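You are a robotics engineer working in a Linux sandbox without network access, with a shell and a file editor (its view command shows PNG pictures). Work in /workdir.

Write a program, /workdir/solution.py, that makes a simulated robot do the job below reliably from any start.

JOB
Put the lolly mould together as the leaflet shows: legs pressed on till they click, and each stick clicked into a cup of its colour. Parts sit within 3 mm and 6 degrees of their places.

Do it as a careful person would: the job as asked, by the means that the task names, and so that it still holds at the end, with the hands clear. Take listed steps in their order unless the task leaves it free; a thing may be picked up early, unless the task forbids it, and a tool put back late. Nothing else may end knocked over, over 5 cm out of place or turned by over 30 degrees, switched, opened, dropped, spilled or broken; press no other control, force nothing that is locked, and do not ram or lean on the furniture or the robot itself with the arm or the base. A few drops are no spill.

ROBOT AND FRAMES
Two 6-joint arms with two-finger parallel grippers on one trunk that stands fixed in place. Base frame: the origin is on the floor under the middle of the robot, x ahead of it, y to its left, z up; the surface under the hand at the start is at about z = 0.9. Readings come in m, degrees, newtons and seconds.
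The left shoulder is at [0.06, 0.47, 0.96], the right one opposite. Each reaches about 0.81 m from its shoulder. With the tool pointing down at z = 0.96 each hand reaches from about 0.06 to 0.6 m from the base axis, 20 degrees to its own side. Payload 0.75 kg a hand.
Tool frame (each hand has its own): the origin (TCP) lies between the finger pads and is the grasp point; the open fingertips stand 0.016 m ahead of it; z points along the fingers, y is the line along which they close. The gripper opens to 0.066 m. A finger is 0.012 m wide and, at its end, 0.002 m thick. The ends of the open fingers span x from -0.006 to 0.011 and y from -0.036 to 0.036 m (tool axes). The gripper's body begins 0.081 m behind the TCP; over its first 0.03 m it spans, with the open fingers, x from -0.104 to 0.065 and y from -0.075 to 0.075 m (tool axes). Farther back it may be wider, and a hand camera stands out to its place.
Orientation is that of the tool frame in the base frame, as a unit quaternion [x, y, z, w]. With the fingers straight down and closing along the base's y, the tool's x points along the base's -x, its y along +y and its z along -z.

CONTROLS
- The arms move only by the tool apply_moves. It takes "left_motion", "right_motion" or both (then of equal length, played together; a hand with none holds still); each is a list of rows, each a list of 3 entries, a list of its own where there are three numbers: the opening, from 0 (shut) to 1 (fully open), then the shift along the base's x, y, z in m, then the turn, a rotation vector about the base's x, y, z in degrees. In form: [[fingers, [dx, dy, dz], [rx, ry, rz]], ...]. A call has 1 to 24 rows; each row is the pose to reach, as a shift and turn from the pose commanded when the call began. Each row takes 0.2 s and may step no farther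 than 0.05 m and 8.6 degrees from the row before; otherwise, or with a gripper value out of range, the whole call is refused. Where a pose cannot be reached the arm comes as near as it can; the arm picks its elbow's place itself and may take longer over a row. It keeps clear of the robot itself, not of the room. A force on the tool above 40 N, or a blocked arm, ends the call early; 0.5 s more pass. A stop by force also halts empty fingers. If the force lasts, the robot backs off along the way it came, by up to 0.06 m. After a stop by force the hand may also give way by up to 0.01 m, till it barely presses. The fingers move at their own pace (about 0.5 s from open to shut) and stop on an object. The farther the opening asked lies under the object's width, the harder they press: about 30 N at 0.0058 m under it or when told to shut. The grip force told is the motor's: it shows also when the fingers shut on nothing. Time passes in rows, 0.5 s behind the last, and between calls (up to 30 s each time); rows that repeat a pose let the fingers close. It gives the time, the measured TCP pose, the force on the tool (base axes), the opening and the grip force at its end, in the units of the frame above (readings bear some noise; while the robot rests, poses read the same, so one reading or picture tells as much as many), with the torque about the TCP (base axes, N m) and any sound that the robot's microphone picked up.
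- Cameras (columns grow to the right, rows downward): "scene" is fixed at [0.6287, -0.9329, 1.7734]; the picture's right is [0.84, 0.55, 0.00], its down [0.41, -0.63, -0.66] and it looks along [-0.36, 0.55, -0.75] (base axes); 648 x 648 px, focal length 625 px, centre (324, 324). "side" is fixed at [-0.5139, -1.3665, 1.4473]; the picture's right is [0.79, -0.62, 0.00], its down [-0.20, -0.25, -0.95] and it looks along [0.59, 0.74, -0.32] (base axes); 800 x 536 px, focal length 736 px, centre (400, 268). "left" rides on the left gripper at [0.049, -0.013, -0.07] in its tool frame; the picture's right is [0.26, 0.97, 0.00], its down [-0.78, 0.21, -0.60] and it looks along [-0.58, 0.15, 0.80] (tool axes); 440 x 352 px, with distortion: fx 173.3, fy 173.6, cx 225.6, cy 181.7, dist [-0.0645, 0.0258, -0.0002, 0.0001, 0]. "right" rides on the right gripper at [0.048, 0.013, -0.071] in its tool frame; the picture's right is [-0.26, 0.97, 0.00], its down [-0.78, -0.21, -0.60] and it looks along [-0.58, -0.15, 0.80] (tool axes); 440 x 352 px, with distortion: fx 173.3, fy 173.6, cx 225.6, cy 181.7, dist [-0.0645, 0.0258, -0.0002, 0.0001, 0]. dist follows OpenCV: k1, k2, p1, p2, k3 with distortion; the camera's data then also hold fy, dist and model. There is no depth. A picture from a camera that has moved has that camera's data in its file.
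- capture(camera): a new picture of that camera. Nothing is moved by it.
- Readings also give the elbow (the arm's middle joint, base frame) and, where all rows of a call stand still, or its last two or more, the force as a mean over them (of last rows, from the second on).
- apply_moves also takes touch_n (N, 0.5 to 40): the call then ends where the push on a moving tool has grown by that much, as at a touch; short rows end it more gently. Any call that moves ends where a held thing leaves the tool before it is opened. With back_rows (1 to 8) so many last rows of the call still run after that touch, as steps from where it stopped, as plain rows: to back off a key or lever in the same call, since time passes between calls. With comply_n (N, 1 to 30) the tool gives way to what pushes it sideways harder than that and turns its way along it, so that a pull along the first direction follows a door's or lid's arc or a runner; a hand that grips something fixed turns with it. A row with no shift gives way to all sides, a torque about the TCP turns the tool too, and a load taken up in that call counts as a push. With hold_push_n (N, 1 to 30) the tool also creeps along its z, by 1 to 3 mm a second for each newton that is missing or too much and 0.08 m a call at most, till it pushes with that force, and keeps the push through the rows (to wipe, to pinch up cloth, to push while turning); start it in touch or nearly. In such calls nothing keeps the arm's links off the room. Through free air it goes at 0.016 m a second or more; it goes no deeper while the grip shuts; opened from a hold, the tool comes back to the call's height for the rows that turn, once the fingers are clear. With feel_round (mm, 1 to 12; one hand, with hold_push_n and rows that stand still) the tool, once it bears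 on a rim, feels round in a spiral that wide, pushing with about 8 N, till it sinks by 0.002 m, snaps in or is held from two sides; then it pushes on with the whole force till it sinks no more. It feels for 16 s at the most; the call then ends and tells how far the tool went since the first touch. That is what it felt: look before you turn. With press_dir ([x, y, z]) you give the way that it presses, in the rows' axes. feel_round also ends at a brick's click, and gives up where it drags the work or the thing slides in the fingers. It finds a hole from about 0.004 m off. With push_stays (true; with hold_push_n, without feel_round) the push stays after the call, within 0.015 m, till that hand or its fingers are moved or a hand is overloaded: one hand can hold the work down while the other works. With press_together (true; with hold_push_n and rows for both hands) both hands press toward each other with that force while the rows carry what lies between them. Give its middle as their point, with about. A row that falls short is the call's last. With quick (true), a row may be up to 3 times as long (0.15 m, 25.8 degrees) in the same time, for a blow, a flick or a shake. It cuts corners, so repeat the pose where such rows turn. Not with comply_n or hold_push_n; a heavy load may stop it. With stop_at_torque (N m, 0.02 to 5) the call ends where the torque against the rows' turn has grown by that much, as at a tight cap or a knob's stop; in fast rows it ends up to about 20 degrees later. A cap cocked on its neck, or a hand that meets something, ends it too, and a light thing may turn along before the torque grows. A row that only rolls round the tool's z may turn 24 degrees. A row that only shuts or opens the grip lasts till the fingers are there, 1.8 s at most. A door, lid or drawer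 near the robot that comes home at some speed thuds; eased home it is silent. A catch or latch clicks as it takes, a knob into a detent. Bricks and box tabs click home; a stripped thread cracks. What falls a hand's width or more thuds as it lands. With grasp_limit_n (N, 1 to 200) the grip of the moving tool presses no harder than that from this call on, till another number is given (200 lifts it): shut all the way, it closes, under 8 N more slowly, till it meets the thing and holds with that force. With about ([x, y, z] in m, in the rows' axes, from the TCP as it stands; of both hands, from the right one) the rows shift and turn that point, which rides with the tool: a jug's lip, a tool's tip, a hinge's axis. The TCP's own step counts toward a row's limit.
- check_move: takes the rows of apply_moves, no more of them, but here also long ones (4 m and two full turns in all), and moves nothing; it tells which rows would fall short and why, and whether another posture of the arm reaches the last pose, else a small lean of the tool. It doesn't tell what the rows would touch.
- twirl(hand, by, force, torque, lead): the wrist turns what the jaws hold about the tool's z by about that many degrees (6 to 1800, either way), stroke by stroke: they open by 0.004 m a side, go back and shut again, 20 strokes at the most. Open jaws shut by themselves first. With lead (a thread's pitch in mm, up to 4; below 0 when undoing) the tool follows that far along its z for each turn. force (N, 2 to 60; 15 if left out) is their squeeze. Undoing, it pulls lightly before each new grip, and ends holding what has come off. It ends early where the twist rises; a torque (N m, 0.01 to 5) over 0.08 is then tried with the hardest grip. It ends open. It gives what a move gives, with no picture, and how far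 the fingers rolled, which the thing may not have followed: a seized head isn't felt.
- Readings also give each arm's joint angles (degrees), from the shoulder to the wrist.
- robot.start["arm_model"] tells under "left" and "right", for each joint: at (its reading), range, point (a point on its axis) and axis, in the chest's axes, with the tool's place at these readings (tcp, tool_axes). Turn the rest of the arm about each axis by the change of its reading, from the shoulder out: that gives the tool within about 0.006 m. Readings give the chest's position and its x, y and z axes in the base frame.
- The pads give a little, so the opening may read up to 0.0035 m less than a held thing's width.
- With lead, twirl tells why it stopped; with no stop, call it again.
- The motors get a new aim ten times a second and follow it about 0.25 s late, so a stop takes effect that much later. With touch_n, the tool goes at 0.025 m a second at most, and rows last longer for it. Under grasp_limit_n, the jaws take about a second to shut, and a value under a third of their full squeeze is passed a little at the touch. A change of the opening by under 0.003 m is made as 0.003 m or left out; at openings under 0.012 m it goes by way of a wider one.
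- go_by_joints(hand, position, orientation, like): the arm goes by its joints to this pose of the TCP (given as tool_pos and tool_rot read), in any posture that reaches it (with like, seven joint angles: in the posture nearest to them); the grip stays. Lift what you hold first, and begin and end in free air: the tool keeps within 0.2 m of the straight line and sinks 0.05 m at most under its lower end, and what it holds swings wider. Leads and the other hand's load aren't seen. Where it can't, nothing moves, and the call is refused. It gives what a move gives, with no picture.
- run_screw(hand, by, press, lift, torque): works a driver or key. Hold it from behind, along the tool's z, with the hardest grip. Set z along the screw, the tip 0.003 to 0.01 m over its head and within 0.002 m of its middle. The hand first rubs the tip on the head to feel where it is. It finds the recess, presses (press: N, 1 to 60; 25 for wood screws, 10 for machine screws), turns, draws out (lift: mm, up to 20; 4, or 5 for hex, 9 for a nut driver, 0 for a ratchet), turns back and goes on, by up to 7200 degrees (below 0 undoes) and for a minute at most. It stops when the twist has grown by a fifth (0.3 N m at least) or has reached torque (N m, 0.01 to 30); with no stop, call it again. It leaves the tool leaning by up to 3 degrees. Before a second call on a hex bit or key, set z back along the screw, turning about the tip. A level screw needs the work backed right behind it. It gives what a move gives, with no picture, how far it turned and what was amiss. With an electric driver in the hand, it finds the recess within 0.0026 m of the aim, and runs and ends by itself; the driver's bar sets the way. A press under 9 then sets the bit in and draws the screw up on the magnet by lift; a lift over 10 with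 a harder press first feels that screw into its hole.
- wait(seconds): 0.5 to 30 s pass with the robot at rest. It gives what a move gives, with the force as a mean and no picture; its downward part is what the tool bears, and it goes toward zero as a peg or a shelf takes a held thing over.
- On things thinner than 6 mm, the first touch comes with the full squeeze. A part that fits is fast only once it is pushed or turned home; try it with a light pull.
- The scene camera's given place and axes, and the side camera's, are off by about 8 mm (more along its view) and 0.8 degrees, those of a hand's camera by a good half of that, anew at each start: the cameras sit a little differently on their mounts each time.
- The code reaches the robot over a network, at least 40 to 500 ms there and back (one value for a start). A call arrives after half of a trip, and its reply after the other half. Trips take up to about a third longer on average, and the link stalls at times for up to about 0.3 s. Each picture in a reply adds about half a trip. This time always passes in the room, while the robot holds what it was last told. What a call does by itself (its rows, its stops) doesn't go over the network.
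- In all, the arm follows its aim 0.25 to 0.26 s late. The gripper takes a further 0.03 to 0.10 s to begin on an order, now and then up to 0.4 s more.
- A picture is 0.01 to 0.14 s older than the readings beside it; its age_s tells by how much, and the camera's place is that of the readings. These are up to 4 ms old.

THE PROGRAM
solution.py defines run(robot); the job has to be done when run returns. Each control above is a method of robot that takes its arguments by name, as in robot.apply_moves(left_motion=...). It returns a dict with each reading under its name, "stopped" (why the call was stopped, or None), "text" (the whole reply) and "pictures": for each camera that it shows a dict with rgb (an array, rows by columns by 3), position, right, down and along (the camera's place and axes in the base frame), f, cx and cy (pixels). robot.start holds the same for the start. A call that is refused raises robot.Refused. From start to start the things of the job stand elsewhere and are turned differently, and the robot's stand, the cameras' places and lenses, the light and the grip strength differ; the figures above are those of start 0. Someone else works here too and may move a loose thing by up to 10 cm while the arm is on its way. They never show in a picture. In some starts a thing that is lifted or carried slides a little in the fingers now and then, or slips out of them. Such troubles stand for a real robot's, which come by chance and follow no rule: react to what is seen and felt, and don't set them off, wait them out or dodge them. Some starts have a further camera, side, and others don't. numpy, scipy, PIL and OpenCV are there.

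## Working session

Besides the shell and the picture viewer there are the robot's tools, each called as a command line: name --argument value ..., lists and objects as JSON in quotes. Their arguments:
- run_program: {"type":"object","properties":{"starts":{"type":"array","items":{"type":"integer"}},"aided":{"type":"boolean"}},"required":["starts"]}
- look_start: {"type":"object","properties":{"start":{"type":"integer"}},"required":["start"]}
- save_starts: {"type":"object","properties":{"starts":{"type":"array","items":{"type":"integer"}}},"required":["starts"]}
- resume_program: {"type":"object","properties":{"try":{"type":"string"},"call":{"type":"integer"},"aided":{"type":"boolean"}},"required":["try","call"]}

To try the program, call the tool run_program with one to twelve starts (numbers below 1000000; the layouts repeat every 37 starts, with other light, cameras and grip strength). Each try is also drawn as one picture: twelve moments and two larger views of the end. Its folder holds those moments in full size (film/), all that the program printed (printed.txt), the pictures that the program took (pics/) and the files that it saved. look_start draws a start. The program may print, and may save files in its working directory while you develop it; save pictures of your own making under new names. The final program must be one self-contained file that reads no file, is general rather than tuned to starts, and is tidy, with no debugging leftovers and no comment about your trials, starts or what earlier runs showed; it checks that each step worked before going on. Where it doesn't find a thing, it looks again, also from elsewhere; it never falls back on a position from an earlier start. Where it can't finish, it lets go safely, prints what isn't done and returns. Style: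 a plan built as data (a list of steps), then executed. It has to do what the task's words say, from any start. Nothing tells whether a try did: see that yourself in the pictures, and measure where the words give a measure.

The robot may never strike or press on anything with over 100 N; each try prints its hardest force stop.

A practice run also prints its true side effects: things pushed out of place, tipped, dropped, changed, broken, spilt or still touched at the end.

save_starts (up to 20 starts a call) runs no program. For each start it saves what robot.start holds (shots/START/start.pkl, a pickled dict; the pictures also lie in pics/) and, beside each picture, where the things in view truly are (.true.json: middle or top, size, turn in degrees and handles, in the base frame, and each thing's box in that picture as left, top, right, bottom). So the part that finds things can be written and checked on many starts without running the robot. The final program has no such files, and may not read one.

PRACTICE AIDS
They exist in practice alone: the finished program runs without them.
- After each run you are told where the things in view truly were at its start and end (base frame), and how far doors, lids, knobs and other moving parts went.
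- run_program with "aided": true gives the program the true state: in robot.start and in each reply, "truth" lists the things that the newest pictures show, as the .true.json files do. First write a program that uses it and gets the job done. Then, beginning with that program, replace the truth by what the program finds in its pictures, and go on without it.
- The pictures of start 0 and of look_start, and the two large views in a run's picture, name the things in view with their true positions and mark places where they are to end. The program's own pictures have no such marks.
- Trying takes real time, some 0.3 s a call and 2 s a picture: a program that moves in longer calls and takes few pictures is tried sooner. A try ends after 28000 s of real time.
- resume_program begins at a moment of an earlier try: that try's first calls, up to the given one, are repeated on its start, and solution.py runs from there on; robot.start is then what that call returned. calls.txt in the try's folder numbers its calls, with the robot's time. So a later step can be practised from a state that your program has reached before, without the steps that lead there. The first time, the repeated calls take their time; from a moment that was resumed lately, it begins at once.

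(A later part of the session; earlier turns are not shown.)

View /workdir/v/a.png

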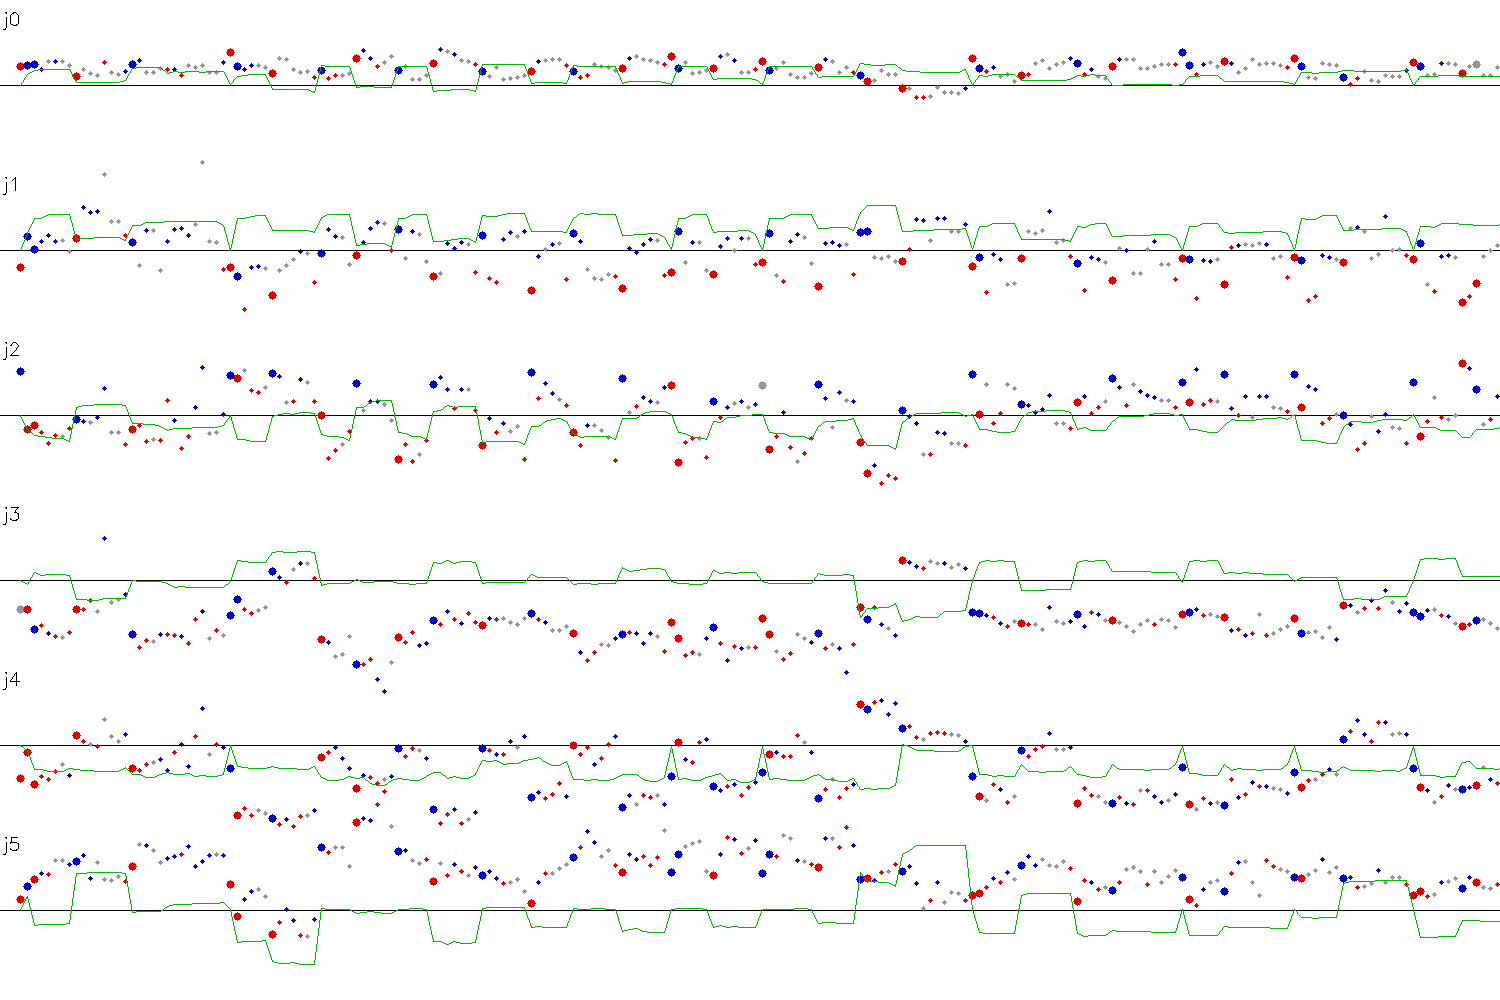

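```bash
cd /workdir/dev; ls; wc -l src/*.py; ls /workdir /workdir/runs 2>/dev/null
```

```text
ba.py
ba2.py
ba3.py
ba_collect.py
build.py
cmp.py
e1.py
exp1.py
explib.py
geo.py
grid.py
hook.py
lib.py
mock.py
mont.py
show.py
src
t_ctl.py
t_ctl2.py
t_cup.py
t_fing.py
t_fing2.py
t_fing3.py
t_plan.py
t_play.py
t_top.py
t_world.py
   98 src/a_base.py
  142 src/b_shapes.py
   85 src/c_models.py
  114 src/d_view.py
  225 src/e_filter.py
   53 src/f_chain.py
  153 src/g_arm.py
  115 src/h_room.py
  240 src/i_world.py
  156 src/j_routes.py
  109 src/k_work.py
   97 src/l_run.py
 1587 total
/workdir:
dev
pics
runs
shots
solution.py
start0
v

/workdir/runs:
003_start0
004_start0
004_start5
005_start0
005_start5
```

```bash
cd /workdir/dev; cat src/a_base.py src/b_shapes.py src/c_models.py
```

```text
"""Puts the lolly mould together: two legs, the holder bar, six cups, six sticks.

Everything is located by fitting the parts' outlines to the hand cameras' pictures. One filter
holds the parts' poses together with the errors of the arms and cameras. Parts that the right hand
cannot reach are brought to it by the left hand.
"""
from functools import lru_cache
from itertools import product

import cv2
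import numpy as np
from scipy.spatial import ConvexHull
from scipy.spatial.transform import Rotation

MM = 1e-3
DEG = np.pi / 180
TABLE = 0.9
UP = np.array([0.0, 0.0, 1.0])
HANDS = ("left", "right")


class Failed(Exception):
    """A step did not work out; the text says why."""


# ---------------------------------------------------------------- poses (4 x 4 matrices)

def pose(R=np.eye(3), t=(0, 0, 0)):
    T = np.eye(4)
    T[:3, :3] = R
    T[:3, 3] = t
    return T


def rot(vector):
    return cv2.Rodrigues(np.asarray(vector, float).reshape(3, 1))[0]


def turns(axis, angles):
    """Rotations about one axis by an array of angles."""
    K, angles = np.cross(np.eye(3), axis), np.asarray(angles)[..., None, None]
    return np.eye(3) + np.sin(angles) * K + (1 - np.cos(angles)) * K @ K


def rotvec(R):
    return Rotation.from_matrix(R[:3, :3]).as_rotvec()


def at(x=0.0, y=0.0, z=0.0, yaw=0.0):
    return pose(rot([0, 0, yaw]), (x, y, z))


def shifted(T, shift):
    return pose(T[:3, :3], T[:3, 3] + shift)


def inverse(T):
    return pose(T[:3, :3].T, -T[:3, :3].T @ T[:3, 3])


def carry(T, points):
    return np.asarray(points) @ T[:3, :3].T + T[:3, 3]


def nudge(T, d):
    """T turned by d[:3] and shifted by d[3:], both in its own axes."""
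    return T @ pose(rot(d[:3]), d[3:])


def unit(v):
    return v / np.maximum(np.linalg.norm(v, axis=-1, keepdims=True), 1e-12)


def adjoint(T):
    """Maps a small motion in T's own axes to one about the base frame's origin."""
    R = T[:3, :3]
    return np.block([[R, np.zeros((3, 3))], [np.cross(T[:3, 3], R.T).T, R]])


def turn_onto(a, b):
    """The shortest rotation that takes direction a to direction b."""
    axis = np.cross(a, b)
    return rot(unit(axis) * np.arctan2(np.linalg.norm(axis), a @ b))


def angle_between(a, b):
    return np.arctan2(np.linalg.norm(np.cross(a, b)), a @ b)


def yaw_of(T):
    return np.arctan2(T[1, 0], T[0, 0])


def blend(A, B, s):
    """The pose that lies the share s of the way from A to B."""
    turn = rotvec(B[:3, :3] @ A[:3, :3].T)
    return pose(rot(turn * s) @ A[:3, :3], A[:3, 3] + s * (B[:3, 3] - A[:3, 3]))


# ---------------------------------------------------------------- shapes
# outline(eye, step) gives the edge points seen from eye, with tangents and outward directions;
# hides(eye, points, grow) tells which lines of sight pass through the shape;
# distance(points) is the distance from its surface; points lie on it. All in the owner's frame.

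def dotted(a, b, spacing):
    return np.linspace(a, b, 2 + int(np.linalg.norm(b - a) / spacing))


class Lathe:
    """A solid of revolution; the profile (r, z in mm) runs from the bottom's middle to the top's."""

    def __init__(self, profile, centre=(0, 0), look=None):
        self.profile = np.array(profile, float) * MM
        self.centre = np.array([centre[0], centre[1], 0.0]) * MM
        self.look = look
        self.runs = np.diff(self.profile, axis=0)
        self.normals = unit(np.stack([self.runs[:, 1], -self.runs[:, 0]], 1))
        rings = np.vstack([dotted(a, b, 12 * MM) for a, b in zip(self.profile[1:-2], self.profile[2:-1])])
        self.points = self.centre + np.array([(r * np.cos(a), r * np.sin(a), z) for r, z in np.unique(rings, axis=0)
                                              for a in np.linspace(0, 2 * np.pi, 4 + int(r / (1.5 * MM)), endpoint=False)])

    def outline(self, eye, step):
        eye = eye - self.centre
        reach, heading = np.hypot(eye[0], eye[1]) + 1e-9, np.arctan2(eye[1], eye[0])
        rows = []
        for i, ((r, z), run, (nr, nz)) in enumerate(zip(self.profile, self.runs, self.normals)):
            length = np.hypot(*run)
            cosine = (r * nr - nz * (eye[2] - z)) / (nr * reach) if abs(nr) > 1e-6 else 2.0
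            if abs(cosine) < 1 and length > 0.7 * step:
                count = max(1, int(length / step))
                s = (np.arange(count) + 0.5) / count
                for side in (-1, 1):
                    a = heading + side * np.arccos(cosine)
                    out = np.array([np.cos(a), np.sin(a), 0.0])
                    P = np.outer(r + s * run[0], out) + np.outer(z + s * run[1], UP)
                    rows.append(np.hstack([P, np.tile(np.r_[unit(run[0] * out + run[1] * UP), nr * out + nz * UP], (count, 1))]))
            before = self.normals[i - 1]
            if i and before[0] * nz - before[1] * nr > 1e-6:
                a = np.linspace(0, 2 * np.pi, max(10, int(2 * np.pi * r / step)), endpoint=False)
                out = np.stack([np.cos(a + heading), np.sin(a + heading), 0 * a], 1)
                facing = [n[0] * (reach * np.cos(a) - r) + n[1] * (eye[2] - z) > 0 for n in (before, (nr, nz))]
                ring = np.hstack([r * out + z * UP, np.cross(UP, out), (before[0] + nr) * out + (before[1] + nz) * UP])
                rows.append(ring[facing[0] != facing[1]])
        rows = np.vstack(rows) if rows else np.zeros((0, 9))
        rows[:, :3] += self.centre
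        return rows

    def hides(self, eye, points, grow):
        eye = eye - self.centre
        ray = points - self.centre - eye
        rise = np.where(np.abs(ray[:, 2]) < 1e-9, 1e-9, ray[:, 2])
        tall = self.runs[:, 1] + 2 * min(grow, 0) > 0
        r, z, dr, dz = np.hstack([self.profile[:-1], self.runs])[tall].T[:, :, None]
        low, high = (z - grow - eye[2]) / rise, (z + dz + grow - eye[2]) / rise
        first = np.maximum(np.minimum(low, high), 0)
        last = np.minimum(np.maximum(low, high), 1 - 3 * max(grow, 0) / np.linalg.norm(ray, axis=1))
        r0, r1 = r + grow + dr / dz * (eye[2] - z), dr / dz * rise
        a = ray[:, 0] ** 2 + ray[:, 1] ** 2 - r1 ** 2
        b = ray[:, :2] @ eye[:2] - r0 * r1
        t = np.stack([first, last, np.minimum(np.maximum(-b / np.maximum(a, 1e-12), first), last)])
        return ((first < last) & ((a * t * t + 2 * b * t + eye[:2] @ eye[:2] - r0 * r0).min(0) < 0)).any(0)

    def distance(self, points):
        local = points - self.centre
        rz = np.stack([np.hypot(local[..., 0], local[..., 1]), local[..., 2]], -1)[..., None, :] - self.profile[:-1]
        s = np.clip((rz * self.runs).sum(-1) / (self.runs ** 2).sum(-1), 0, 1)
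        gap = np.linalg.norm(rz - s[..., None] * self.runs, axis=-1).min(-1)
        radius = np.interp(local[..., 2], self.profile[:, 1] + np.arange(len(self.profile)) * 1e-9, self.profile[:, 0])
        return np.where(rz[..., 0, 0] < radius, -gap, gap)


class Block:
    """The convex hull of some corners (mm). It hides things and is in the way, but has no outline."""
    look = None

    def __init__(self, corners, spacing=15):
        corners = np.array(corners, float) * MM
        hull = ConvexHull(corners)
        self.planes = np.unique(hull.equations.round(6), axis=0)
        edges = [np.intersect1d(hull.simplices[i], hull.simplices[j]) for i, near in enumerate(hull.neighbors) for j in near
                 if i < j and hull.equations[i, :3] @ hull.equations[j, :3] < 0.99]
        self.points = np.unique(np.vstack([dotted(*corners[edge], spacing * MM) for edge in edges]), axis=0)

    def hides(self, eye, points, grow):
        start = self.planes[:, :3] @ eye + self.planes[:, 3] - grow
        if start.max() < 15 * MM:       # the camera's own housing
            return np.zeros(len(points), bool)
        rate = (points - eye) @ self.planes[:, :3].T
        t = -start / np.where(np.abs(rate) < 1e-12, 1e-12, rate)
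        enter = np.where(rate < 0, t, 0).max(1)
        leave = np.where(rate < 0, 1, t).min(1)
        return enter < np.minimum(leave, 1 - 3 * max(grow, 0) / np.linalg.norm(points - eye, axis=1))

    def distance(self, points):
        return (points @ self.planes[:, :3].T + self.planes[:, 3]).max(-1)


class Edge:
    """A line (corners in mm) round a level face, which lies to its left.

    seen: "always"; "far" where the wall below it faces away; "near" where that wall faces the eye.
    """
    points = np.zeros((0, 3))

    def __init__(self, corners, look, seen="always", closed=True):
        corners = np.array(corners, float) * MM
        self.corners = np.vstack([corners, corners[:1]]) if closed else corners
        self.look, self.seen = look, seen
        self.runs = np.diff(self.corners, axis=0)
        self.marks = np.r_[0, np.cumsum(np.linalg.norm(self.runs, axis=1))]

    def outline(self, eye, step):
        count = max(8, int(self.marks[-1] / step))
        s = (np.arange(count) + 0.5) / count * self.marks[-1]
        i = np.searchsorted(self.marks, s) - 1
        along = unit(self.runs[i])
        P = self.corners[i] + along * (s - self.marks[i])[:, None]
        out = np.cross(along, UP)
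        near = ((eye - P) * out).sum(1) > 0
        keep = {"always": near | True, "far": ~near, "near": near}[self.seen]
        return np.hstack([P, along, out])[keep]


def box(xs, ys, zs):
    return Block([(x, y, z) for x in xs for y in ys for z in zs])


def rectangle(xs, ys, z):
    return [(xs[0], ys[0], z), (xs[1], ys[0], z), (xs[1], ys[1], z), (xs[0], ys[1], z)]


def rounded(half_x, half_y, radius, z):
    return [(sx * (half_x - radius) + radius * np.cos(a), sy * (half_y - radius) + radius * np.sin(a), z)
            for k, (sx, sy) in enumerate([(1, 1), (-1, 1), (-1, -1), (1, -1)])
            for a in np.linspace(k, k + 1, 7) * np.pi / 2]


def hole(x, y, z, radius):
    return [(x + radius * np.cos(a), y - radius * np.sin(a), z) for a in np.linspace(0, 2 * np.pi, 36, endpoint=False)]


# ---------------------------------------------------------------- the things (mm)
# Round parts have their origin at the middle of their lower end, the long ones at the middle of
# their underside with x along them. The kit's origin lies under the bar's bed, y away from the robot.

COLOURS = ("pink", "yellow", "teal")
CUP_HOLES = (-110, -66, -22, 22, 66, 110)
PEGS = (-146, 146)
KIT_SLOTS = (-150, -90, -30, 30, 90, 150)
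KIT_ROWS = {"stick": 61, "cup": 121}
KIT_LEGS = ((-190.5, -3), (190.5, -3))
KIT_TOP, KIT_PLATE, KIT_SOCKET, KIT_BED = 21, 6, 4, 14
STAND_FLOOR, PEG_TOP, SHOULDER, BAR_TOP, COLLAR, CUP_TOP, PLUG, DISC = 3, 17, 82.5, 10, 63, 78, 46.3, 52.4

PROFILES = {
    "cup": [(0, 0), (7, 0), (10.1, 3.6), (14.7, 59.8), (17.8, 64.6), (18, CUP_TOP), (0, CUP_TOP)],
    "stick": [(0, 0), (2.8, 0), (3.3, 1.5), (3.4, PLUG), (13.1, PLUG), (14.1, PLUG + 2), (14.1, DISC), (19.4, DISC), (19.4, 55.2),
              (7.1, 55.2), (7.5, 91.8), (5.3, 95), (0, 95)],
    "leg": [(0, 0), (12, 0), (12, 4.8), (9.2, 15.6), (9.1, SHOULDER), (5.1, SHOULDER), (5.1, 95.4), (3.9, 98), (0, 98)],
}


def part_shapes(kind, colour=None):
    if kind != "bar":
        return [Lathe(PROFILES[kind], look=colour or "any")]
    return ([box((-161, 161), (-24, 24), (0, BAR_TOP)), Edge(rectangle((-161, 161), (-24, 24), BAR_TOP), "bright")]
            + [Edge(hole(x, 0, BAR_TOP, 16.5), "bright") for x in CUP_HOLES]
            + [Edge(hole(x, 0, BAR_TOP, 5.6), "bright") for x in PEGS])


def stand_shapes():
    rim = [box((-155, 155), (y, y + 2), (0, 12.5)) for y in (-42, 40)] + [box((x, x + 2), (-32, 32), (0, 12.5)) for x in (-164.5, 162.5)]
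    pegs = [Lathe([(0, STAND_FLOOR), (4.7, STAND_FLOOR), (4.7, 14.6), (3.6, 15.8), (0, PEG_TOP)], (x, 0), "any") for x in PEGS]
    return rim + pegs + [box((-158, 158), (-36, 36), (0, STAND_FLOOR)), Edge(rounded(165, 42.5, 14, 12.9), "white")]


def kit_shapes():
    block, plate = rectangle((-210, 210), (31, 153), KIT_TOP), rectangle((-210, 210), (-31, 31), KIT_PLATE)
    return ([box((-210, 210), (31, 153), (0, KIT_TOP)), box((-210, 210), (-31, 31), (0, KIT_PLATE)),
             Edge(block[1:] + block[:1], "grey", "far", False), Edge(plate[3:] + plate[:3], "grey", "far", False),
             Edge(block[:2], "bright", "near", False)]
            + [box((x - 4, x + 4), (-28, 28), (KIT_PLATE, KIT_BED)) for x in (-80, 80)]
            + [Edge(hole(x, KIT_ROWS[kind], KIT_TOP, r), "bright") for x in KIT_SLOTS for kind, r in (("cup", 13), ("stick", 3.5))])


def leaflet_shapes():
    """The board with the leaflet, which leans back to the right of the kit; in the kit's frame."""
    return [Block([(x, y, z) for x in (630, 1070) for y, z in ((-15, 0), (200, 0), (125, 270), (160, 270))], 25)]


class Lines:
    """Straight pieces of outline (start, end, outward direction), as on the fingers."""
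    look, points = "dark", Edge.points

    def __init__(self, pieces):
        self.pieces = np.array(pieces, float) * MM

    def outline(self, eye, step):
        rows = []
        for start, end, out in self.pieces:
            count = max(3, int(np.linalg.norm(end - start) / step))
            s = (np.arange(count) + 0.5) / count
            rows.append(np.hstack([start + np.outer(s, end - start), np.tile(np.r_[unit(end - start), out], (count, 1))]))
        return np.vstack(rows)


# One finger, its y counted from the face that grips.
FINGER = dict(tip=(9, 0.07, 15.5), toe=(-0.9, -0.18, 14.9), tip_back=(9, 0.44, 15.5), knee=(20, 4, -39),
              knee_back=(19.8, 22.7, -37.2), heel=(-24.7, 6.16, -52.9))


def hand_shapes(gap):
    shapes = [box((-25, 25), (-79, 79), (-110, -78)), box((20, 69), (-33, 33), (-112, -66)),
              box((-108, -20), (-27, 27), (-142, -81)), box((-38, 38), (-41, 41), (-235, -108))]
    for side in (-1, 1):
        def placed(points):
            return [(x, side * (y + gap / MM / 2), z) for x, y, z in points]
        tip, toe, tip_back, knee, knee_back, heel = FINGER.values()
        shapes += [Block(placed([tip, toe, tip_back, (-1, 1.5, 15), knee, knee_back, heel, (-25, 24, -52)]), 6),
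                   Block(placed([(x, y, z) for x, z in ((21, -38), (27, -44), (27, -54), (20, -81), (-27, -81), (-27, -52))
                                 for y in (4, 25)])),
                   Lines([placed([tip_back, knee_back]) + [(1, side, 1)], placed([tip, toe]) + [(0, -side, 1)],
                          placed([toe, heel]) + [(-1, -side, 0)]])]
    return shapes
```

```bash
cd /workdir/dev; cat src/d_view.py src/e_filter.py
```

```text
# ---------------------------------------------------------------- pictures

# How an edge looks: weights of red, green and blue for a value that falls from inside to outside.
LOOKS = {"bright": (0.33, 0.33, 0.33), "dark": (-0.33, -0.33, -0.33), "white": (-0.35, 0.15, 1.0), "grey": (-1.0, 0.0, 1.0)}


def ramp(value, low, high):
    return np.clip((value - low) / (high - low), 0, 1)


class View:
    """One picture with its lens."""

    def __init__(self, picture):
        self.image = cv2.GaussianBlur(np.asarray(picture["rgb"], np.float32), (0, 0), 0.7)
        self.size = np.array(self.image.shape[1::-1])
        self.focal = np.array([picture["f"], picture.get("fy", picture["f"])])
        self.centre = np.array([picture["cx"], picture["cy"]])
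        self.distortion = np.array(picture.get("dist", np.zeros(5)), float)
        hue, saturation, value = cv2.split(cv2.cvtColor(self.image / 255, cv2.COLOR_RGB2HSV))

        def near(middle, half):
            return ramp(np.abs((hue - middle + 180) % 360 - 180), half + 6, half - 6) * ramp(value, 0.10, 0.18)
        self.shares = {"pink": near(340, 26) * ramp(saturation, 0.18, 0.34),
                       "yellow": near(46, 15) * ramp(saturation, 0.52, 0.68),
                       "teal": near(170, 35) * ramp(saturation, 0.18, 0.36)}
        self.coolness = np.log((self.image[..., 2] + 8) / (self.image[..., 0] + 8))
        self.fields = {}

    def project(self, points):
        """Pixels of points given in the camera's axes."""
        xy = points[..., :2] / np.maximum(points[..., 2:], 1e-4)
        r2 = np.minimum((xy ** 2).sum(-1, keepdims=True), 5.0)
        k1, k2, p1, p2, k3 = self.distortion
        x, y = xy[..., :1], xy[..., 1:]
        skew = np.concatenate([2 * p1 * x * y + p2 * (r2 + 2 * x * x), p1 * (r2 + 2 * y * y) + 2 * p2 * x * y], -1)
        return (xy * (1 + r2 * (k1 + r2 * (k2 + r2 * k3))) + skew) * self.focal + self.centre

    def rays(self, pixels):
        """Lines of sight of pixels, in the camera's axes."""
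        rays = np.concatenate([(pixels - self.centre) / self.focal, np.ones(pixels.shape[:-1] + (1,))], -1)
        for _ in range(12):
            rays[..., :2] += (pixels - self.project(rays)) / self.focal
        return rays

    def contains(self, pixels, margin=3):
        return ((pixels > margin) & (pixels < self.size - 1 - margin)).all(-1)

    @staticmethod
    def read(image, pixels):
        pixels = pixels.astype(np.float32)
        return cv2.remap(image, pixels[..., 0], pixels[..., 1], cv2.INTER_LINEAR, borderMode=cv2.BORDER_REPLICATE)

    def field(self, look, blur):
        """Where edges of this look face (as x + iy), evened out in strength and blurred, for coarse searches."""
        if (look, blur) not in self.fields:
            if look in COLOURS:
                value = cv2.GaussianBlur(self.shares[look], (0, 0), 0.8) * 100
            elif look == "dark":
                value = -45 * np.log(self.image.mean(2).clip(25, 130))
            elif look == "white":
                value = 100 * self.coolness
            else:
                value = self.image @ np.float32(LOOKS.get(look, LOOKS["bright"]))
            fall = -np.dstack(np.gradient(value)[::-1])
            strength = np.linalg.norm(fall, axis=2, keepdims=True)
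            fall = cv2.GaussianBlur((fall * strength / (strength ** 2 + 25)).astype(np.float32), (0, 0), blur) * blur / 1.2
            self.fields[look, blur] = np.pad(fall[1:-1, 1:-1, 0] + 1j * fall[1:-1, 1:-1, 1], 1)
        return self.fields[look, blur]

    def agreement(self, pixels, normals, looks, blur):
        """How well each row of pixels lies on edges that face the normals' way."""
        total = np.zeros(len(pixels))
        column, row = (np.rint(pixels[..., k].clip(0, self.size[k] - 1)).astype(np.int32) for k in (0, 1))
        index = row * int(self.size[0]) + column
        for look in set(looks):
            chosen = looks == look
            facing = (self.field(look, blur).take(index[:, chosen]) * (normals[chosen] @ [1, -1j]).astype(np.complex64)).real
            total += (np.abs(facing) * 0.6 if look == "any" else facing).sum(1)
        return total / len(looks)

    def find_edges(self, pixels, normals, looks, reach):
        """For each point: the offset of the best edge along its normal, how clear that edge is,
        and whether the point lies amid its own colour, where no edge can be expected."""
        offsets = np.arange(-reach - 2.5, reach + 2.6, 0.5)
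        lines = pixels[:, None] + offsets[:, None] * normals[:, None]
        beside = (normals[:, ::-1] * [1, -1])[:, None]
        profile = sum(self.read(self.image, lines + k * beside) for k in (-1, 0, 1)) / 3
        fall = profile[:, 2:-6] - profile[:, 6:-2]
        strength = np.linalg.norm(fall, axis=2) * 0.58
        gate = np.ones_like(strength)
        amid = np.zeros(len(pixels), bool)
        for look in set(looks):
            chosen = looks == look
            if look in LOOKS:
                strength[chosen] = fall[chosen] @ np.float32(LOOKS[look])
            if look == "dark":
                gate[chosen] = ramp(profile[chosen, :-8].mean(2), 110, 70)
            elif look == "white":
                coolness = self.read(self.coolness, lines[chosen])
                gate[chosen] = ramp(coolness[:, :-8] - coolness[:, 8:], 0.04, 0.14)
            elif look in COLOURS:
                share = self.read(self.shares[look], lines[chosen])
                inside = self.read(self.shares[look], lines[chosen] - normals[chosen, None])
                gate[chosen] = np.maximum(share, inside)[:, :-8] * (1 - share[:, 8:])
                amid[chosen] = share[:, len(offsets) // 2 - 3:len(offsets) // 2 + 5].min(1) > 0.5
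        before, here, after = strength[:, :-2], strength[:, 1:-1], strength[:, 2:]
        clear = np.where((here >= before) & (here > after), gate[:, 1:-1] * ramp(here, 3, 8) * here / (np.abs(here) + 10), 0)
        best = (clear * np.exp(-0.5 * (offsets[5:-5] / reach) ** 2)).argmax(1)
        before, here, after, clear = (a[np.arange(len(best)), best] for a in (before, here, after, clear))
        fine = 0.25 * (after - before) / np.maximum(2 * here - before - after, 1e-6)
        return offsets[5:-5][best] + fine.clip(-0.25, 0.25), clear, amid


# ---------------------------------------------------------------- the filter

def spread(turn, shift):
    """Six standard deviations, from degrees and mm (one number or three each)."""
    return np.r_[np.broadcast_to(turn, 3) * DEG, np.broadcast_to(shift, 3) * MM]


class Estimate:
    """All unknown errors as one Gaussian."""

    def __init__(self):
        self.mean = np.zeros(0)
        self.cov = np.zeros((0, 0))

    def add(self, count):
        self.mean = np.r_[self.mean, np.zeros(count)]
        self.cov = np.pad(self.cov, (0, count))
        return slice(len(self.mean) - count, len(self.mean))

    def reset(self, block, cov):
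        self.mean[block] = 0
        self.cov[block, :] = self.cov[:, block] = 0
        self.cov[block, block] = cov

    def fade(self, block, kept, sigma):
        """Keeps a share of what is known about a block; the rest is drawn anew."""
        self.mean[block] *= kept
        self.cov[block, :] *= kept
        self.cov[:, block] *= kept
        self.cov[block, block] += (1 - kept ** 2) * np.diag(sigma ** 2)

    def saved(self):
        return self.mean.copy(), self.cov.copy()

    def restore(self, saved):
        self.mean, self.cov = saved[0].copy(), saved[1].copy()


class Body:
    """A rigid thing whose pose is estimated relative to a parent (None: the base frame)."""

    def __init__(self, estimate, kind, shapes=(), colour=None):
        self.estimate, self.kind, self.colour = estimate, kind, colour
        self.block = estimate.add(6)
        self.parent, self.anchor, self.known = None, np.eye(4), False
        self.reshape(shapes)

    def reshape(self, shapes):
        self.drawn = [shape for shape in shapes if shape.look]
        self.solids = [shape for shape in shapes if len(shape.points)]
        self.points = np.vstack([shape.points for shape in self.solids] or [np.zeros((1, 3))])
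        self.middle = (self.points.min(0) + self.points.max(0)) / 2
        self.radius = np.linalg.norm(self.points - self.middle, axis=1).max()

    def __str__(self):
        return f"{self.colour} {self.kind}" if self.colour else self.kind

    def put(self, parent, local, sigma, pivot=None):
        """Sets the pose anew; sigma is given in the parent's axes, with the turns about pivot."""
        self.parent, self.anchor, self.known = parent, local, True
        to_own = adjoint(inverse(local) @ pose(t=local[:3, 3] if pivot is None else pivot))
        self.estimate.reset(self.block, to_own @ np.diag(sigma ** 2) @ to_own.T)

    def loosen(self, sigma):
        """Allows for an unknown motion, given in its own axes."""
        self.estimate.cov[self.block, self.block] += np.diag(sigma ** 2)

    @property
    def local(self):
        return nudge(self.anchor, self.estimate.mean[self.block])

    @property
    def pose(self):
        return self.local if self.parent is None else self.parent.pose @ self.local

    def astray(self, place):
        """How far its lower end lies beside a place, counting a tilt too."""
        ends = np.array([[x * MM, 0, 0] for x in (PEGS if self.kind == "bar" else [0])])
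        T = self.pose
        return np.linalg.norm((carry(T, ends) - carry(place, ends))[:, :2], axis=1).max() + 0.01 * angle_between(T[:3, 2], place[:3, 2])

    def jacobian(self):
        """How the body moves with the filter's unknowns."""
        J = np.zeros((6, len(self.estimate.mean))) if self.parent is None else self.parent.jacobian()
        J[:, self.block] += adjoint(self.pose)
        return J


class Outline:
    """The visible edge points of a body in a view, as predicted now."""

    def __init__(self, view, camera, body, others, spacing=3.0):
        camera_pose, body_pose = camera.pose, body.pose
        eye = carry(inverse(body_pose), camera_pose[:3, 3])
        step = max(np.linalg.norm(eye), 0.09) * spacing / view.focal[0]
        found = [(shape.outline(eye, step), shape.look) for shape in body.drawn]
        rows = np.vstack([rows for rows, _ in found])
        looks = np.concatenate([[look] * len(rows) for rows, look in found if len(rows)] or [[]])
        self.to_camera = inverse(camera_pose)
        to_camera = self.to_camera @ body_pose
        seen = carry(to_camera, rows[:, :3])
        keep = (seen[:, 2] > 0.015) & view.contains(view.project(seen))
        self.index = np.flatnonzero(keep)
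        for other in [body] * (body.kind != "tool") + [o for o in others if o is not body]:
            to_other = inverse(other.pose) @ body_pose
            other_eye, points = carry(to_other, eye), carry(to_other, rows[self.index, :3])
            passing = np.linalg.norm(np.cross(unit(points - other_eye), other.middle - other_eye), axis=1) < other.radius + 2 * MM
            if passing.any():
                grow = -0.3 * MM if other is body else HALO.get(other.kind, 0.8) * MM
                hidden = np.any([shape.hides(other_eye, points, grow) for shape in other.solids], 0)
                self.index = self.index[~hidden]
        rows, self.looks = rows[self.index], looks[self.index]
        self.count = len(rows)
        self.points = carry(body_pose, rows[:, :3])
        seen = carry(to_camera, rows[:, :3])
        self.pixels = view.project(seen)
        # Pixels per metre that a point moves along the base frame's axes.
        self.rates = np.stack([view.project(seen + axis * 1e-5) - self.pixels for axis in camera_pose[:3, :3]], -1) / 1e-5
        along = np.einsum("nij,nj->ni", self.rates, rows[:, 3:6] @ body_pose[:3, :3].T)
        across = np.cross(rows[:, 3:6], rows[:, :3] - eye)
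        across *= np.sign((across * rows[:, 6:]).sum(1))[:, None]
        normals = unit(along[:, ::-1] * [1, -1])
        outward = np.einsum("nij,nj->ni", self.rates, across @ body_pose[:3, :3].T)
        self.normals = normals * np.sign((normals * outward).sum(1))[:, None]

    def gains(self):
        """Pixels that each point moves along its normal, for a small motion of the body."""
        g = np.einsum("ni,nij->nj", self.normals, self.rates)
        return np.hstack([np.cross(self.points, g), g])


# Edges are not looked for this close (mm) to something in front of them.
HALO = {"tool": 1.5, "kit": -0.3, "stand": -0.3, "bar": 0.0}


# The share of its outline that has to be found for a body to count as seen.
NEEDED = {"tool": 0.8, "bar": 0.75, "stand": 0.65, "kit": 0.65, "leg": 0.55, "cup": 0.6, "stick": 0.6}
# The number of edge points that it takes to find it anew.
MIN_HITS = {"bar": 90, "stand": 55, "leg": 20, "cup": 16, "stick": 14}


class Fit:
    """What came of laying a body's outline on a picture."""

    def __init__(self, body, count, hits=0, misses=0, surprise=0.0):
        self.count, self.hits, self.surprise = count, hits, surprise
        self.score = hits / max(hits + misses, 1)
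        self.merit = hits - 2 * misses - surprise ** 2 / 2
        self.good = hits >= 12 and self.score > NEEDED[body.kind] and surprise < 6

    def __bool__(self):
        return bool(self.good)


def coarse_motion(view, outline, cov, limit):
    """Searches an outline's likely motions, up to limit pixels, on a grid; gives the one that suits the picture best."""
    some = slice(None, None, max(1, outline.count // 90))
    points, rates = outline.points[some], outline.rates[some]
    moves = np.concatenate([np.cross(points[:, None], rates), rates], -1).reshape(-1, 6)
    values, vectors = np.linalg.eigh(cov)
    root = vectors * np.sqrt(values.clip(0))
    _, sizes, modes = np.linalg.svd(moves @ root / np.sqrt(len(points)), full_matrices=False)
    if sizes[0] < 1.0:
        return np.zeros(6)
    spans = np.minimum(3 * sizes, limit)
    cell = 2.0
    while np.prod(2 * np.floor(spans / cell) + 1) > 60000:
        cell *= 1.15
    axes = [np.arange(-np.floor(span / cell), np.floor(span / cell) + 1) * cell for span in spans]
    grid = np.stack(np.meshgrid(*axes), -1).reshape(-1, 6)
    grid = grid[((grid / np.maximum(spans, 1e-9)) ** 2).sum(1) < 1.2] / np.maximum(sizes, 1e-9)
    motions = grid @ modes @ root.T
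    pixels = np.float32(outline.pixels[some]) + (np.float32(motions) @ np.float32(moves.T)).reshape(len(grid), -1, 2)
    look = outline.normals[some], outline.looks[some], 1.2 if cell < 3 else 2.0
    unlikely = 0.006 * (grid ** 2).sum(1)
    best = np.argsort(unlikely - view.agreement(pixels, *look))[:1500]
    motions = motions[best]
    moved = points + np.cross(motions[:, None, :3], points) + motions[:, None, 3:]
    return motions[(view.agreement(view.project(carry(outline.to_camera, moved)), *look) - unlikely[best]).argmax()]


def fit(view, camera, body, others, limit=30):
    """Lays the body's outline on the picture; where it suits, the estimate takes it in."""
    estimate = body.estimate
    outline = Outline(view, camera, body, others)
    if outline.count < 12:
        return Fit(body, outline.count)
    before = estimate.mean.copy()
    link = body.jacobian() - camera.jacobian()
    reach = estimate.cov @ link.T
    cov = link @ reach
    estimate.mean = before + reach @ np.linalg.pinv(cov, 1e-10) @ coarse_motion(view, outline, cov, limit)
    for search, tolerance in ((4, 2.5), (3, 1.5), (2.5, 1.0), (2, 0.7), (2, 0.7)):
        outline = Outline(view, camera, body, others)
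        if outline.count < 10:
            estimate.mean = before
            return Fit(body, outline.count)
        offsets, clear, amid = view.find_edges(outline.pixels, outline.normals, outline.looks, search)
        # The last column lets all edges lie a little outward or inward, as blur and glare make them.
        gains = np.hstack([outline.gains(), np.ones((outline.count, 1))])
        link = body.jacobian() - camera.jacobian()
        reach = estimate.cov @ link.T
        cov = link @ reach
        moved = link @ (estimate.mean - before)
        left = offsets
        for _ in range(4):
            weights = clear / (1 + (left / tolerance) ** 2) ** 2
            weights = weights / 0.4 ** 2 / np.sqrt(max(1, weights.sum() / 12))
            info = gains.T @ (gains * weights[:, None]) + np.diag([0] * 6 + [1 / 0.3 ** 2])
            pull = gains.T @ (weights * offsets)
            info6 = info[:6, :6] - np.outer(info[:6, 6], info[:6, 6]) / info[6, 6]
            force = np.linalg.solve(np.eye(6) + info6 @ cov, pull[:6] - info[:6, 6] * pull[6] / info[6, 6] + info6 @ moved)
            step = cov @ force - moved
            left = offsets - gains @ np.r_[step, (pull[6] - info[6, :6] @ step) / info[6, 6]]
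        estimate.mean = before + reach @ force
    hits = (clear > 0.25) & (np.abs(left) < 1.0)
    result = Fit(body, outline.count, int(hits.sum()), int((~hits & ~amid).sum()), float(np.sqrt(max(force @ cov @ force, 0))))
    if result:
        estimate.cov = estimate.cov - reach @ np.linalg.solve(np.eye(6) + info6 @ cov, info6) @ reach.T
        estimate.cov = (estimate.cov + estimate.cov.T) / 2
    else:
        estimate.mean = before
    return result
```

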